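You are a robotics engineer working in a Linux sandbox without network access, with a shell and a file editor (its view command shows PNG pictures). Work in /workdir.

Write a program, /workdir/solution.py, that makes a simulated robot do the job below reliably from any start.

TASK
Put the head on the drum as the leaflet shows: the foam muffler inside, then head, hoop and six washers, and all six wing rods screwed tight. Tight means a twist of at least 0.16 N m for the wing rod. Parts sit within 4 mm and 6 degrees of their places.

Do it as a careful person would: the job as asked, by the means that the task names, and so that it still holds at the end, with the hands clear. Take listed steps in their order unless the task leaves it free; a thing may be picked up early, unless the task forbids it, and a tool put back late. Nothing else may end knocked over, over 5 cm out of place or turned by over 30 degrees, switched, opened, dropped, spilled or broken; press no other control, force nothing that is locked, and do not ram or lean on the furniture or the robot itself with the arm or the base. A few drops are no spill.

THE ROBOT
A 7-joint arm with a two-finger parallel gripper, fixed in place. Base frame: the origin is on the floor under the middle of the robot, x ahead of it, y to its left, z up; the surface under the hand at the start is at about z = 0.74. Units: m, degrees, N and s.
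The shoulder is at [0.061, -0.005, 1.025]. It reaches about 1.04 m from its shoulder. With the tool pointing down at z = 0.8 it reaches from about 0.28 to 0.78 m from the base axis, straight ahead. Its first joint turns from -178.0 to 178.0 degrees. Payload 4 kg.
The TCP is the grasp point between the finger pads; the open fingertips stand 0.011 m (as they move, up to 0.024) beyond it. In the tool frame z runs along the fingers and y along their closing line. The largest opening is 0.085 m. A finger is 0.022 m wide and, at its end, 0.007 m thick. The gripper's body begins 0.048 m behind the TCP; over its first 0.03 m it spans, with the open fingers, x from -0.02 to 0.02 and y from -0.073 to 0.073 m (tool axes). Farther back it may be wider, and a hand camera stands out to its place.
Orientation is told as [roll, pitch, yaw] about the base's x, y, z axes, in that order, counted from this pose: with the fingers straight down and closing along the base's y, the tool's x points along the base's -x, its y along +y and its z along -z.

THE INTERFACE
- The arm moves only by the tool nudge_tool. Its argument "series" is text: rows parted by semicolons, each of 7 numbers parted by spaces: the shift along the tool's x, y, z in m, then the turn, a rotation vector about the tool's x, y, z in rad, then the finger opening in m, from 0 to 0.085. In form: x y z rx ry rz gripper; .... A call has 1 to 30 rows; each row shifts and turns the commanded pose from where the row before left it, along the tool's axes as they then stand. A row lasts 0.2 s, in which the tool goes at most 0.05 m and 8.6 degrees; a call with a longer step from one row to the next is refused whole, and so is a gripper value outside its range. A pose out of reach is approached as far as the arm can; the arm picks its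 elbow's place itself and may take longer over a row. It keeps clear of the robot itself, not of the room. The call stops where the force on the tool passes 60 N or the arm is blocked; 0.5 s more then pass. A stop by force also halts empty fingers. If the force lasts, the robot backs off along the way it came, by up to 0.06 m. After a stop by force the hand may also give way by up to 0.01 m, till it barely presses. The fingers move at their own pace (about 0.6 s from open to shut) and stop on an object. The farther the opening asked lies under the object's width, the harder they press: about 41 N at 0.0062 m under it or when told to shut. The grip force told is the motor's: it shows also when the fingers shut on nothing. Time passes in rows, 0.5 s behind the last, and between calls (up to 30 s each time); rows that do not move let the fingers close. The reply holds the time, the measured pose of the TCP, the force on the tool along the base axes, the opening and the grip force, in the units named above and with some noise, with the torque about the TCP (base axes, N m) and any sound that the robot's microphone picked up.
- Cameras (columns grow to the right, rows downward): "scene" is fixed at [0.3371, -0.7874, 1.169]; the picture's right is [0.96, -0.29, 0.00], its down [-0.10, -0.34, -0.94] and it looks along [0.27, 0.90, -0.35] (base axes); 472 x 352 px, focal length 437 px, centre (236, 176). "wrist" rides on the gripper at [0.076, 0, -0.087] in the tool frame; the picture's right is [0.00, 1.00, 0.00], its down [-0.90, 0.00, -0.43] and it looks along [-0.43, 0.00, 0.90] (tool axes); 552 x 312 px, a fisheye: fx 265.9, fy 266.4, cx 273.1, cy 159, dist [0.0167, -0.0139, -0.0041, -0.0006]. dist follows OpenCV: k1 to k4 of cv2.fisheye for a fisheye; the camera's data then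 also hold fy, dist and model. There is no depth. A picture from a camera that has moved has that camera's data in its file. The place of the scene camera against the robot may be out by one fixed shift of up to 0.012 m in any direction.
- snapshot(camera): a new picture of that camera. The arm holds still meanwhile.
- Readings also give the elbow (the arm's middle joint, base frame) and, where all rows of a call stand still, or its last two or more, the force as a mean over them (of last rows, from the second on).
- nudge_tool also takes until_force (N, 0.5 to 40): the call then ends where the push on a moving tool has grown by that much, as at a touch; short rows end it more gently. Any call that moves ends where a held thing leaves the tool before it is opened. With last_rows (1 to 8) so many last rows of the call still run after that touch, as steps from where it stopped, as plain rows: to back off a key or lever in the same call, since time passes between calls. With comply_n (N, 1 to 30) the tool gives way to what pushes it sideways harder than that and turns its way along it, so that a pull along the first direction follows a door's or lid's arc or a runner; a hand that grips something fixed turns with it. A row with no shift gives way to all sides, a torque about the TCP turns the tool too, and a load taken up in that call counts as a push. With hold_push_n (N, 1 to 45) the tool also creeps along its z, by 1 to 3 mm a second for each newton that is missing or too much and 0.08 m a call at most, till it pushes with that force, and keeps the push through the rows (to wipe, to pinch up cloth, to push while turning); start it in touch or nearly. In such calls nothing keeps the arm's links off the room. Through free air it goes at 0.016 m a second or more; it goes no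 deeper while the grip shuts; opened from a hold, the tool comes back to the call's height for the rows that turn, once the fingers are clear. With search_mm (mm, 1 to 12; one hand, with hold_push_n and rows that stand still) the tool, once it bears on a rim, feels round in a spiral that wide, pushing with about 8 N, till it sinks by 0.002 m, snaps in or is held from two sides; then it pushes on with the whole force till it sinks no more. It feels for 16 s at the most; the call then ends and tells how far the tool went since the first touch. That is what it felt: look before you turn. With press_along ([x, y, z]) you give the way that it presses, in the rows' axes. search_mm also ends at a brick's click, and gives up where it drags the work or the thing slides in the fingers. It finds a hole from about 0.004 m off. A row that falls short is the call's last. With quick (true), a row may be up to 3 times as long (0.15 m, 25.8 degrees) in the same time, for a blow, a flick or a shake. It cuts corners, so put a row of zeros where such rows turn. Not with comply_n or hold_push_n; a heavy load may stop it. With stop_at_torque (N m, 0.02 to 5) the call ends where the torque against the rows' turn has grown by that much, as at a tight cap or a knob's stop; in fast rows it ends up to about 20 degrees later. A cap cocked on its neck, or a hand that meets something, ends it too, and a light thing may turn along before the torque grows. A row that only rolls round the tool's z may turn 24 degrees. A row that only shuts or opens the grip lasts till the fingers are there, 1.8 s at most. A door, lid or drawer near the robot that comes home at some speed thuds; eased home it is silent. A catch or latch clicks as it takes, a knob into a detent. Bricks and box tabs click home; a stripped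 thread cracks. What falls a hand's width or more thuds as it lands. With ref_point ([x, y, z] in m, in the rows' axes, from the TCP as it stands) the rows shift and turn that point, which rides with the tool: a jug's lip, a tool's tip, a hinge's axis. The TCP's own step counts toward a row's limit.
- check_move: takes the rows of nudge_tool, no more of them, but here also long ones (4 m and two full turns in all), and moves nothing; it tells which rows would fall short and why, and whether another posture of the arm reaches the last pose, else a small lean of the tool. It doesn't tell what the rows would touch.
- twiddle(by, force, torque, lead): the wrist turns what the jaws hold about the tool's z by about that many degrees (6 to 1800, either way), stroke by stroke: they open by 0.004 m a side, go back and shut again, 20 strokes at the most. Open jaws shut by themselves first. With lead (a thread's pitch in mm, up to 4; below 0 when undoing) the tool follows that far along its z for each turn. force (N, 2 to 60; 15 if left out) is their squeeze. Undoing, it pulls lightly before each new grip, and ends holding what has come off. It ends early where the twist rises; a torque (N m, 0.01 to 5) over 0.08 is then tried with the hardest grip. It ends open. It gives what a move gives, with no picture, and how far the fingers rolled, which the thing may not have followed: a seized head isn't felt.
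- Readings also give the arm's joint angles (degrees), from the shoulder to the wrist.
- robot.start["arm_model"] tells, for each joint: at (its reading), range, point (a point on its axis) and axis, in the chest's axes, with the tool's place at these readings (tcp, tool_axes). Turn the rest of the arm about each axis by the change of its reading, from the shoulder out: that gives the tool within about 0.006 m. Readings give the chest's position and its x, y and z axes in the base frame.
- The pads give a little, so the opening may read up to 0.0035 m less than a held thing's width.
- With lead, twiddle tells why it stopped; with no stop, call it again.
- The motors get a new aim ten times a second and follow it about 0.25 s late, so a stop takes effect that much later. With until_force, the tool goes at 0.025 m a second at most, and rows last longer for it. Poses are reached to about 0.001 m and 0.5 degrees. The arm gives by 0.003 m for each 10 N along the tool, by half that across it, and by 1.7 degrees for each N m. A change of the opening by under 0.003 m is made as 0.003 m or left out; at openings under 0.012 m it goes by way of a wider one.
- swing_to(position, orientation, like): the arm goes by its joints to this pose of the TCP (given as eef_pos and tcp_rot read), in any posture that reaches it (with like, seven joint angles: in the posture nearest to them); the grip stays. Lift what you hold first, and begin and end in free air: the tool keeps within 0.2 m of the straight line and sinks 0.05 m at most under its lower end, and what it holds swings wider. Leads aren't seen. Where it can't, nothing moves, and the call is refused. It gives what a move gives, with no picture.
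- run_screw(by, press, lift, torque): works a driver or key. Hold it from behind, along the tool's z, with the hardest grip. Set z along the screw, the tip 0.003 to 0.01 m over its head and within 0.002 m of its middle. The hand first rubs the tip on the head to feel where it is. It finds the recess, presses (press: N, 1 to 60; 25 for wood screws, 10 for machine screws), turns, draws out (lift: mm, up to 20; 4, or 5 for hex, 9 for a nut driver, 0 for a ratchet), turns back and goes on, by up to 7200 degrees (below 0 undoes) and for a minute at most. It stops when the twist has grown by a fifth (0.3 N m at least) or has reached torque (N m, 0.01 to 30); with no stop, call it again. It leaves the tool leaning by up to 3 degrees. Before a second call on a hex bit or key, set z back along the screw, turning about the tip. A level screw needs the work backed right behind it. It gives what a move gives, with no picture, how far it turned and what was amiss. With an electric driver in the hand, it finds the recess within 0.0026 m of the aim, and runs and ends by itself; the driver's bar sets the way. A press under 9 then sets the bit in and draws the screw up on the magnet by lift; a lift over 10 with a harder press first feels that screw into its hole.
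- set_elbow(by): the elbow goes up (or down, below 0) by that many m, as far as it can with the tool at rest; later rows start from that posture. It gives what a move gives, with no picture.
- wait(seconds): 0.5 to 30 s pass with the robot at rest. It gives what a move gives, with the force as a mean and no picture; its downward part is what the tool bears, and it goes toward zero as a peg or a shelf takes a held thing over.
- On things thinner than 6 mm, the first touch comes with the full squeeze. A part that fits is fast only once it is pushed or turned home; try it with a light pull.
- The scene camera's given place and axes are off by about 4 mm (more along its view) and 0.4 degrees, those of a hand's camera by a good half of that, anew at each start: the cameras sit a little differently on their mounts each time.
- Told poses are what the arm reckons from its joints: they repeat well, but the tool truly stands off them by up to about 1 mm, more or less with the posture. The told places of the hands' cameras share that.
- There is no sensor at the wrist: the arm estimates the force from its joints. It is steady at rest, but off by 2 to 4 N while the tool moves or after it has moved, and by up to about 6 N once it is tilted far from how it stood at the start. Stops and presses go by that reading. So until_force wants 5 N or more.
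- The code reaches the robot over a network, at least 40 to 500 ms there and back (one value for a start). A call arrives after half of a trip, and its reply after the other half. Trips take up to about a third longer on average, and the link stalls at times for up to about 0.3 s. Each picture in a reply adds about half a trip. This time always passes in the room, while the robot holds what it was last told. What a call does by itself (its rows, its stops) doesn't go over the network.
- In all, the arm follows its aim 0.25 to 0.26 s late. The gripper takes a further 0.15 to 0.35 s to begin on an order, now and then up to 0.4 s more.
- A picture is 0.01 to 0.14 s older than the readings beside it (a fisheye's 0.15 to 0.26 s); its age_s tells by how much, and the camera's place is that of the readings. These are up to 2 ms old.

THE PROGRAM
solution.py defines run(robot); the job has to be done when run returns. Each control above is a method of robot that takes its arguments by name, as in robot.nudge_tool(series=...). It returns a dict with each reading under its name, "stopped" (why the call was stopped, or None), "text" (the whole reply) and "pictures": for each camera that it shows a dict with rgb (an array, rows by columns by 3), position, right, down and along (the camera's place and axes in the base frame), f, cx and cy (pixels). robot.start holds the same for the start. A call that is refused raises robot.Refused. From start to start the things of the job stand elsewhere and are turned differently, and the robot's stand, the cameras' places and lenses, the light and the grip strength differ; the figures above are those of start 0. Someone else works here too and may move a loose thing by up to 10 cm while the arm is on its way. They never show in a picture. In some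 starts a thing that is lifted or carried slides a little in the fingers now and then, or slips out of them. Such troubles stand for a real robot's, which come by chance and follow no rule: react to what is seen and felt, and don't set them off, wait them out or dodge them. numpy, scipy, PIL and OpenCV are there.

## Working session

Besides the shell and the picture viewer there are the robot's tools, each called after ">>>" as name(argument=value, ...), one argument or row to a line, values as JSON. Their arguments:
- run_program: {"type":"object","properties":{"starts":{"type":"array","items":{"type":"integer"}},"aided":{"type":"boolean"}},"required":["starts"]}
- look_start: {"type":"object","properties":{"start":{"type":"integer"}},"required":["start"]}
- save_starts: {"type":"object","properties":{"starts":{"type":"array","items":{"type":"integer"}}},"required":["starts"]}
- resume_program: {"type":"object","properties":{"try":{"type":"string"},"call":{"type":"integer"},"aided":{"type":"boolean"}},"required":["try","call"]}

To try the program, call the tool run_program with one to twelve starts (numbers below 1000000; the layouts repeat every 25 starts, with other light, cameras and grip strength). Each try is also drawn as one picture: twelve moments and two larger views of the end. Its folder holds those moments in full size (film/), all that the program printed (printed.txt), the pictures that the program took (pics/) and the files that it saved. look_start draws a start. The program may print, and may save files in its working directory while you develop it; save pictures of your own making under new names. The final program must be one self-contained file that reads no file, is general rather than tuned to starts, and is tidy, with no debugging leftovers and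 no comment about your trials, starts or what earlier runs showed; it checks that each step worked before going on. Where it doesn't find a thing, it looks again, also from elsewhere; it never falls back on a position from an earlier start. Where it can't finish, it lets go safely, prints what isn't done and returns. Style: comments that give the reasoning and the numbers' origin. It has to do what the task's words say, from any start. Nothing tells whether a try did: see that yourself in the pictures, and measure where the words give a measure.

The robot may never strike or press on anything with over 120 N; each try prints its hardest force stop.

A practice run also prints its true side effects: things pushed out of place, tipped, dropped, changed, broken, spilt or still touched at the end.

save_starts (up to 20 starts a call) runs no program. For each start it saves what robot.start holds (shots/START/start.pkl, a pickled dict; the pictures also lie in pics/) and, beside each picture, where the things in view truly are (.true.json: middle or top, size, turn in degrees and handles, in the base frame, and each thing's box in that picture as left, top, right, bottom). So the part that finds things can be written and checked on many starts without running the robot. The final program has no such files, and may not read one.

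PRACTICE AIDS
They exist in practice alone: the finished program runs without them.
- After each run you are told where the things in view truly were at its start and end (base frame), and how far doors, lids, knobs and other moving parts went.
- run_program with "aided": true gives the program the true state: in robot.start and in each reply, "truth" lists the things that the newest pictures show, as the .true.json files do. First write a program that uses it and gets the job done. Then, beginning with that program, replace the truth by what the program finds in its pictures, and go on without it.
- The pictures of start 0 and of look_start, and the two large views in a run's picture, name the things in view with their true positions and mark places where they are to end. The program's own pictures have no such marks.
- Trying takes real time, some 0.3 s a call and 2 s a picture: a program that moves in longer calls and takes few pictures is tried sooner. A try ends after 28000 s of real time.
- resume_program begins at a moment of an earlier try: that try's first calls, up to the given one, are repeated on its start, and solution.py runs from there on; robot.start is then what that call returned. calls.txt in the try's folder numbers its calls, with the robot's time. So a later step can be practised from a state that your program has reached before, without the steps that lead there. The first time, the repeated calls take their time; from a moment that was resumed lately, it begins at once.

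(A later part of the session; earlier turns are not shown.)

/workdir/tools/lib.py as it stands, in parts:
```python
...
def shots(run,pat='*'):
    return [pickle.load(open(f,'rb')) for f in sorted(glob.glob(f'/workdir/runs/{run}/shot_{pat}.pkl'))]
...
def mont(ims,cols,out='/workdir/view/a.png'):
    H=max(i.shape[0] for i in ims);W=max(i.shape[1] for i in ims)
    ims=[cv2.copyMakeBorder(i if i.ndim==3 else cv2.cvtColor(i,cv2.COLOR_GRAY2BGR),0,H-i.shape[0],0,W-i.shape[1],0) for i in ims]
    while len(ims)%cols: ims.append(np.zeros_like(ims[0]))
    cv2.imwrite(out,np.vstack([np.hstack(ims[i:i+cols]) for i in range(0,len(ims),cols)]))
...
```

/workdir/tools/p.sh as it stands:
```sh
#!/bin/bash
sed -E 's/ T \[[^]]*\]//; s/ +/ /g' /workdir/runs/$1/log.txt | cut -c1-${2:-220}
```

View /workdir/view/a.png

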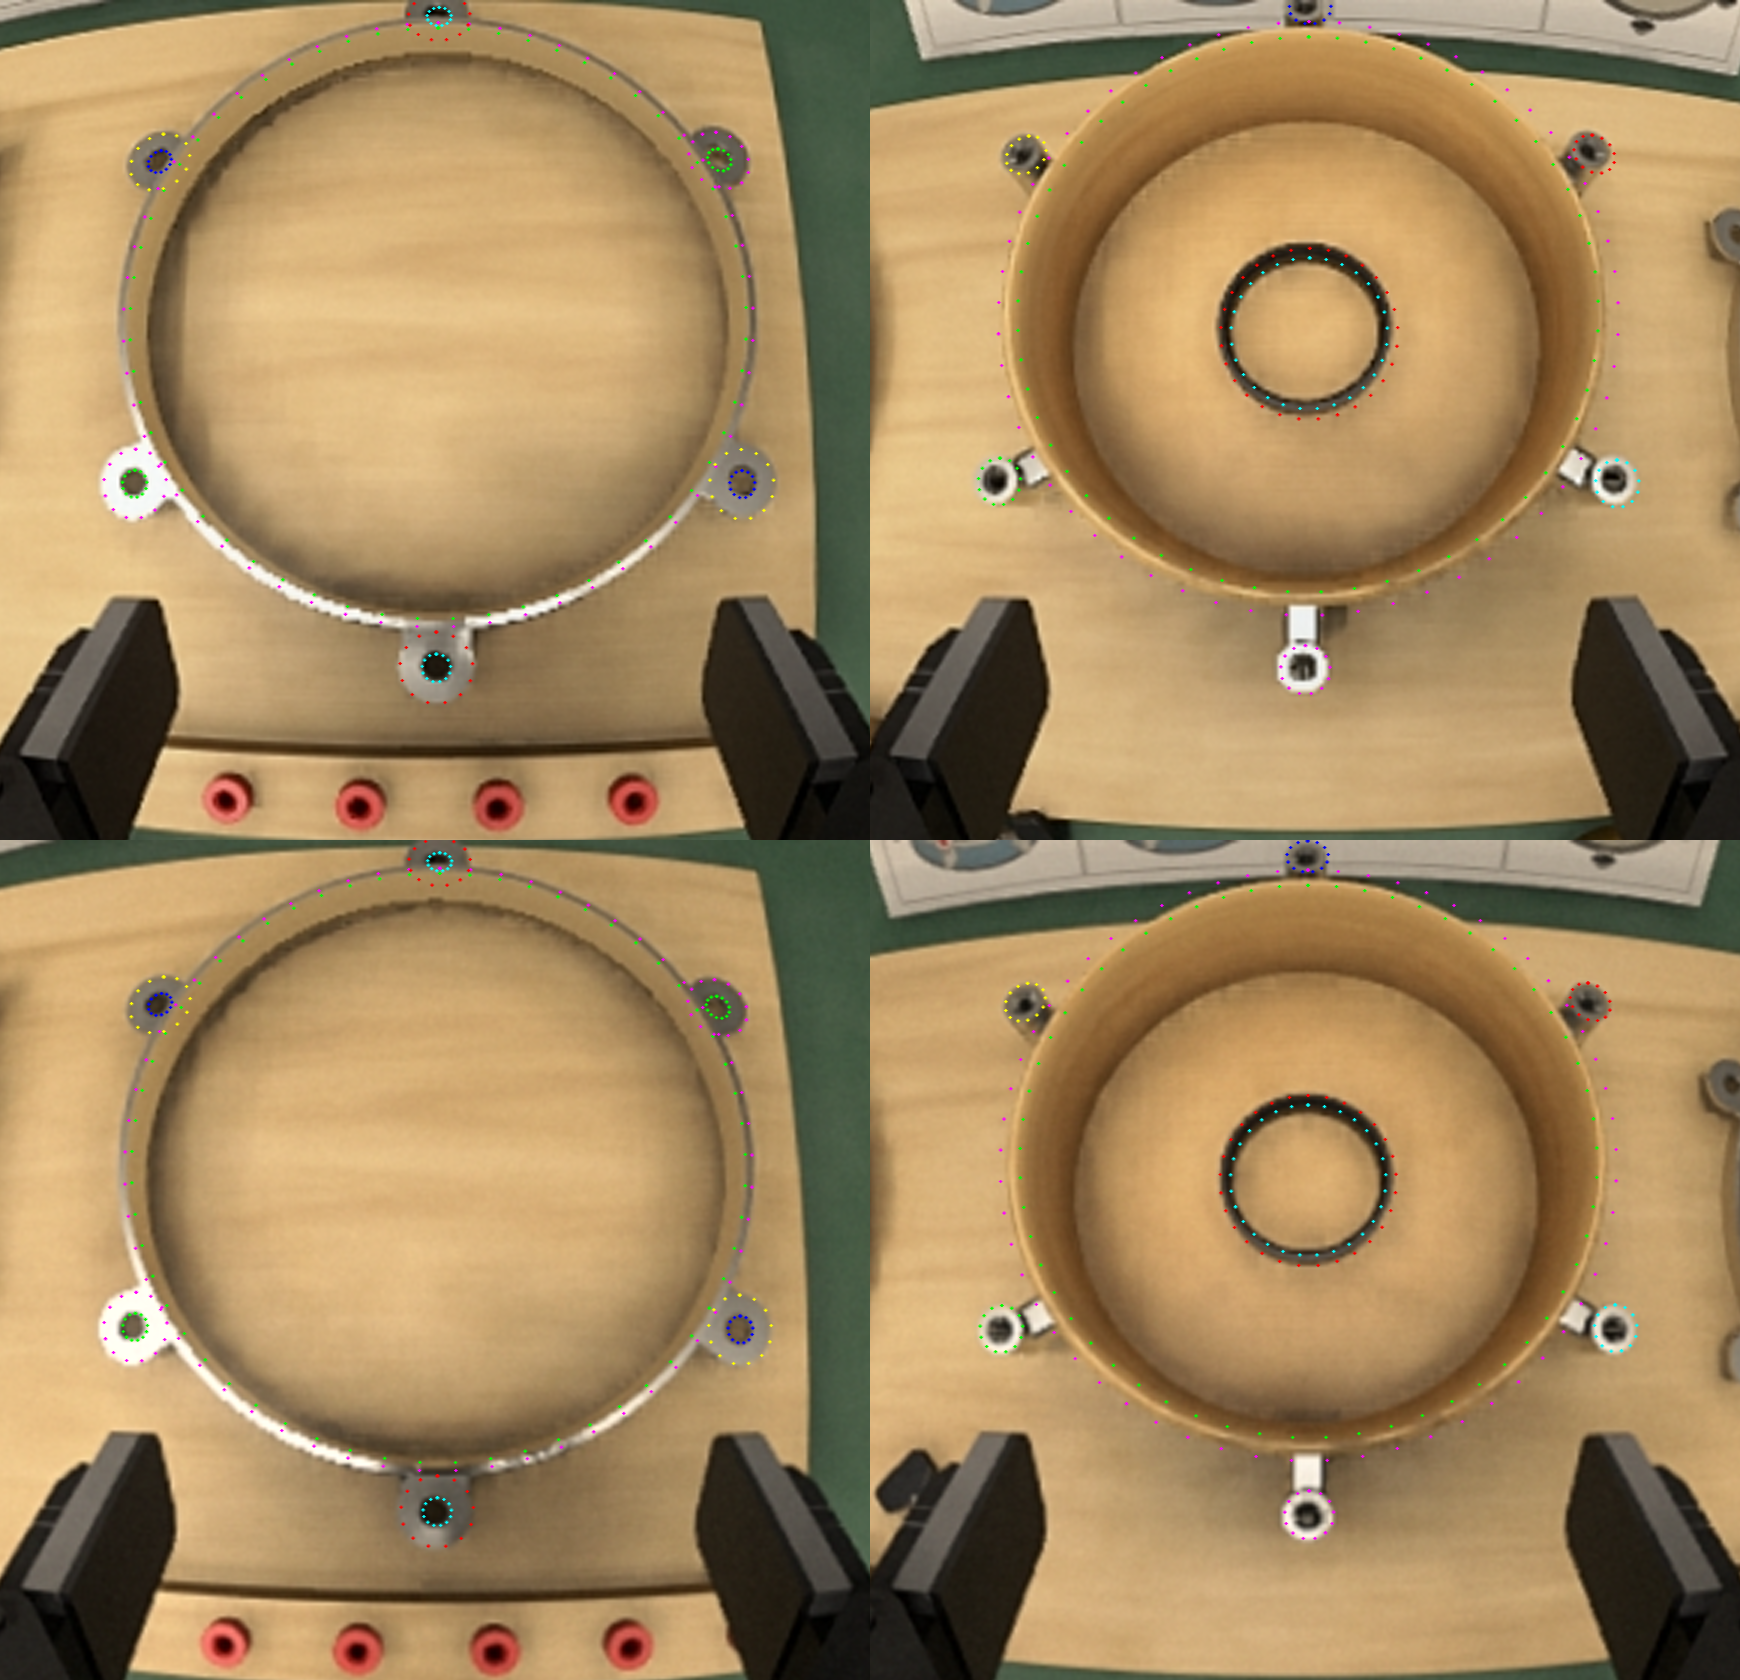

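```bash
cd /workdir; for r in runs/01[5-9]_*; do echo $r $(ls $r | grep -c pkl); done; cat exp/e12.py; cat exp/e13.py
```

```text
runs/015_start0 7
runs/016_start0 21
runs/016_start25 21
runs/016_start50 21
runs/016_start75 21
runs/017_start50 7
runs/018_start0 6
runs/019_start0 7
def run(robot):
    fix(robot); a=Arm(robot); k=variant('e12'); depth,back,flat=[(0.016,0.002,1),(0.016,0.003,0),(0.021,0.002,1),(0.021,0.003,0)][k%4]; LOG('VAR',depth,back,flat)
    S=solids0(); M=np.array([0.507,-0.07,0.783])
    for op,z in [(0.048,0.783),(0.044,0.783),(0.040,0.783),(0.046,0.773)]:
        R=tool(200); M=at(M,z); a.grip=0.08
        a.travel(M+UP*0.07,R,S); a.move(M); a.set_grip(op); o=(a.opening,a.reply['grasp_force'])
        a.shift(UP*0.03); a.follow([(a.aim_p+[-0.1,0,0],R),(a.aim_p,R)]); t=[t for t in snap(a)['truth'] if 'muff' in t['name']][0]
        LOG('muff',op,z,o,(a.opening,a.reply['grasp_force']),np.array(t['centre'])-a.p,t['tilt'],a.stopped)
        a.move(M+UP*0.001); a.set_grip(0.08); a.shift(UP*0.07)
    D=at(quick_head(a),0); S=solids0(D)
    az=150; W=H0+0.1043*heading(az); R=tool(az+90,0,0); a.grip=0.024
    p=at(W,0.784-depth+tip_reach(0.003))
    a.travel(p+UP*0.03,R,S); a.move(p,step=0.01); a.set_grip(0); st(a,'wall')
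    a.shift(UP*0.14,step=0.015); t=tr(a,'hoop')
    ax=np.cross(UP,heading(az)); lean=t['tilt']-3
    R=turn(ax,lean)@R; a.move(a.aim_p,R,twist=4); t=tr(a,'hoop')
    rel=np.array(t['centre'])-a.aim_p; LOG('rel',rel)
    c=at(D,0.829+0.104*np.sin(np.radians(t['tilt'])))-heading(az)*0.003
    p=c-rel
    a.move(at(p,a.aim_p[2]),step=0.03); a.move(p+UP*0.014,step=0.015); a.move(p,step=0.004); st(a,'down'); tr(a,'hoop')
    a.shift(heading(az)*(0.003+back),step=0.002); st(a,'back'); tr(a,'hoop')
    a.shift(-UP*0.015,step=0.002,until_force=5); st(a,'down'); tr(a,'hoop')
    a.set_grip(0.016); a.shift(-R[:,2]*0.03,step=0.01); t=tr(a,'hoop'); tr(a,'head'); sh=tr(a,'shell')
    a.grip=0.03
    E=np.array(t['centre'])+0.121*heading(180+t['yaw']+90); L=np.array(sh['centre'])+0.121*heading(180+sh['yaw']+90)
    R=tool(180); Wp=np.array([0.566,-0.205,0.7725+tip_reach(0.016)])
    a.travel(Wp+UP*0.03,R,S); a.move(Wp,step=0.01); a.set_grip(0.012)
    a.shift(UP*0.03); p=at(E,0.828+0.0025+tip_reach(0.016))
    a.travel(p+UP*0.03,R,S); a.move(p+UP*0.006,step=0.01); st(a); tr(a,'washer',p)
    a.move(p+UP*0.0005,step=0.002); st(a,'washer down'); tr(a,'washer',p); a.set_grip(0.026); a.shift(UP*0.03); w=tr(a,'washer',p)
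    R=tool(180 if flat else 90); a.grip=0.02 if flat else 0.044; tr_=tip_reach(0.007 if flat else 0.032); p=np.array([0.566,0.282,0.822-0.013+tr_])
    a.travel(p+UP*0.03,R,S); a.move(p,step=0.01); a.set_grip(0); st(a,'rod'); a.shift(UP*0.05,step=0.015); tr(a,'rod',a.p)
    off=0.065-0.013+tr_
    p=at(w['centre'],w['foot_top_z'][1]+off); R=tool(90)
    a.travel(p+UP*0.03,R,S); a.move(p+UP*0.004,step=0.01); st(a); tr(a,'rod',a.p)
    a.move(at((p+L)/2,0.815+off),step=0.003); st(a); tr(a,'rod',a.p); tr(a,'washer',p)
    a.shift(-UP*0.03,step=0.002,until_force=6); st(a,'rod down'); tr(a,'rod',a.p); LOG('tip at',a.p[2]-off)
def run(robot):
    fix(robot); a=Arm(robot); a.grip=0; st(a)
    def roll(deg,grip,dz=0,per=22.5):
        n=int(np.ceil(abs(deg)/per)); return [[0,0,dz/n,0,0,np.radians(deg)/n,grip]]*n
    def still(g): return [[0,0,0,0,0,0,g]]
    def tq(n=6):
        T=[]
        for i in range(n): a.rest(); T.append(a.reply['ft_torque'][2])
        return '%.2f +- %.2f'%(np.mean(T),np.std(T))
    for i in range(14):
        a.send(still(0.042)+roll(-180,0.042)+still(0.042)+still(0)); o=a.opening
        a.send(roll(180,0,0.0005),stop_at_torque=0.45); st(a,'stroke %d %s'%(i,o))
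        if a.stopped: break
    LOG(a.stopped,'yaw %.1f'%a.reply['tcp_rot'][2],tq()); tr(a,'rod',a.p)
    for i in range(16):
        a.send(roll(3 if i<8 else 6,0,0.0,per=2)); s=a.reply.get('sound'); LOG(i,'yaw %.1f'%a.reply['tcp_rot'][2],tq(4),a.opening,a.reply['grasp_force'],a.force,a.stopped,s)
        if i%4==3: tr(a,'rod',a.p)
        if a.opening>0.02: break
    a.set_grip(0.042); a.rest(); st(a); tr(a,'rod',a.p); tr(a,'washer',a.p); tr(a,'hoop'); tr(a,'shell')
```

```bash
cd /workdir; cat > /tmp/a.py <<'E'
import sys; sys.path.insert(0,'/workdir/tools')
from lib import *
S=shots('016_start25')
mont([cv2.resize(S[i]['pic']['rgb'][:,:,::-1],None,fx=1.5,fy=1.5,interpolation=cv2.INTER_CUBIC) for i in (5,7,10,13,14,15,17,20)],2)
E
python3 /tmp/a.py; tools/p.sh 016_start25 170 | tail -32
```

```text
wall p [ 0.6423 -0.1775 0.7923] err [-0.4 0.4 -0.1] rot 0.18 F [-0.2 0.2 1.5] op 0.0028 26.8 q [-19. 55. -4. 68. 4. 58. 74.] t 108.8 
 T drum hoop [0.733, -0.228, 0.905] -89.0 2 [0.883, 0.926]
 T drum hoop [0.733, -0.228, 0.903] -89.0 3 [0.88, 0.926]
rel [ 0.0903 -0.0502 -0.0294]
down p [0.5404 0.1164 0.8627] err [ 0.1 0.8 -1.1] rot 0.14 F [-0.4 0.1 -1.1] op 0.0032 28.0 q [ 9. 37. -7. 91. 4. 53. 43.] t 118.5 
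 T drum hoop [0.63, 0.066, 0.834] -89.0 3 [0.811, 0.858]
back p [0.5361 0.1189 0.8631] err [ 0.2 0.8 -0.7] rot 0.14 F [ 0.3 -0.6 -3. ] op 0.0032 27.6 q [ 9. 36. -7. 92. 4. 53. 43.] t 119.8 
 T drum hoop [0.626, 0.068, 0.835] -89.0 3 [0.812, 0.858]
down p [0.5358 0.1193 0.8548] err [0. 0. 0.] rot 0.00 F [-0.3 0.3 -0.3] op 0.0028 27.3 q [10. 37. -7. 93. 5. 51. 42.] t 122.1 STOP stopped in row 7: the force on the tool
 T drum hoop [0.626, 0.069, 0.83] -89.0 1 [0.813, 0.847]
 T drum hoop [0.626, 0.069, 0.829] -89.0 0 [0.814, 0.844]
 T drum head [0.628, 0.068, 0.824] -118.0 0 [0.817, 0.83]
 T drum shell [0.628, 0.066, 0.791] -91.0 0 [0.754, 0.829]
travel h 0.93 n 10 plan [-22. 37. 0. 75. -0. 68. 22.] got [-17. 38. 9. 74. -6. 69. 27.]
travel h 0.93 n 8 plan [ 8. 26. 0. 96. -0. 58. -8.] got [13. 26. 7. 96. -4. 59. -5.]
 p [0.5052 0.0663 0.8608] err [ 0.2 -0.6 -0.1] rot 0.07 F [1.5 0.5 0.6] op 0.0161 12.5 q [ 13. 31. 6. 101. -4. 48. -4.] t 137.9 
 T sleeve washer [0.505, 0.067, 0.837] -90.0 3 [0.831, 0.844]
washer down p [0.5059 0.066 0.8551] err [ 0.9 -0.9 -0.3] rot 0.07 F [ 0.3 -0.5 0.8] op 0.0161 12.4 q [ 13. 32. 6. 102. -5. 47. -4.] t 139.3 
 T sleeve washer [0.505, 0.067, 0.831] -90.0 2 [0.825, 0.838]
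 T sleeve washer [0.505, 0.067, 0.831] -90.0 0 [0.825, 0.837]
travel h 0.93 n 7 plan [ 29. 42. 0. 66. -0. 72. -29.] got [ 32. 42. 5. 66. -4. 72. -26.]
rod p [0.5657 0.2812 0.8331] err [-0.3 -0.8 -0.4] rot 0.07 F [ 0.2 -0.2 2.1] op 0.0066 31.6 q [ 32. 48. 6. 74. -6. 58. -25.] t 147.6 
 T wing rod [0.567, 0.283, 0.84] 0.0 0 [0.808, 0.872]
travel h 0.94 n 13 plan [ 8. 25. 0. 95. -0. 61. -98.] got [ 29. 26. 30. 96. -15. 62. -85.]
 p [0.5048 0.0667 0.9175] err [-0.2 -0.3 0. ] rot 0.18 F [-0.4 0.6 0.2] op 0.0073 32.1 q [ 28. 28. 29. 98. -16. 58. -84.] t 155.4 
 T wing rod [0.505, 0.067, 0.871] -90.0 1 [0.838, 0.903]
 p [0.5056 0.0674 0.891 ] err [-0.4 -0.2 -0.5] rot 0.18 F [ 0. -0.2 1.9] op 0.0073 31.5 q [ 28. 30. 28. 100. -17. 54. -83.] t 157.9 
 T wing rod [0.505, 0.068, 0.844] -90.0 1 [0.812, 0.877]
 T sleeve washer [0.505, 0.068, 0.831] -86.0 0 [0.825, 0.837]
rod down p [0.507 0.0674 0.8883] err [0. 0. 0.] rot 0.00 F [ 1.5 -1. 1.1] op 0.0073 32.0 q [ 28. 31. 28. 100. -17. 54. -82.] t 159.9 STOP stopped in row 5: the force on t
 T wing rod [0.507, 0.067, 0.841] -90.0 0 [0.809, 0.874]
tip at 0.811834793135324
```

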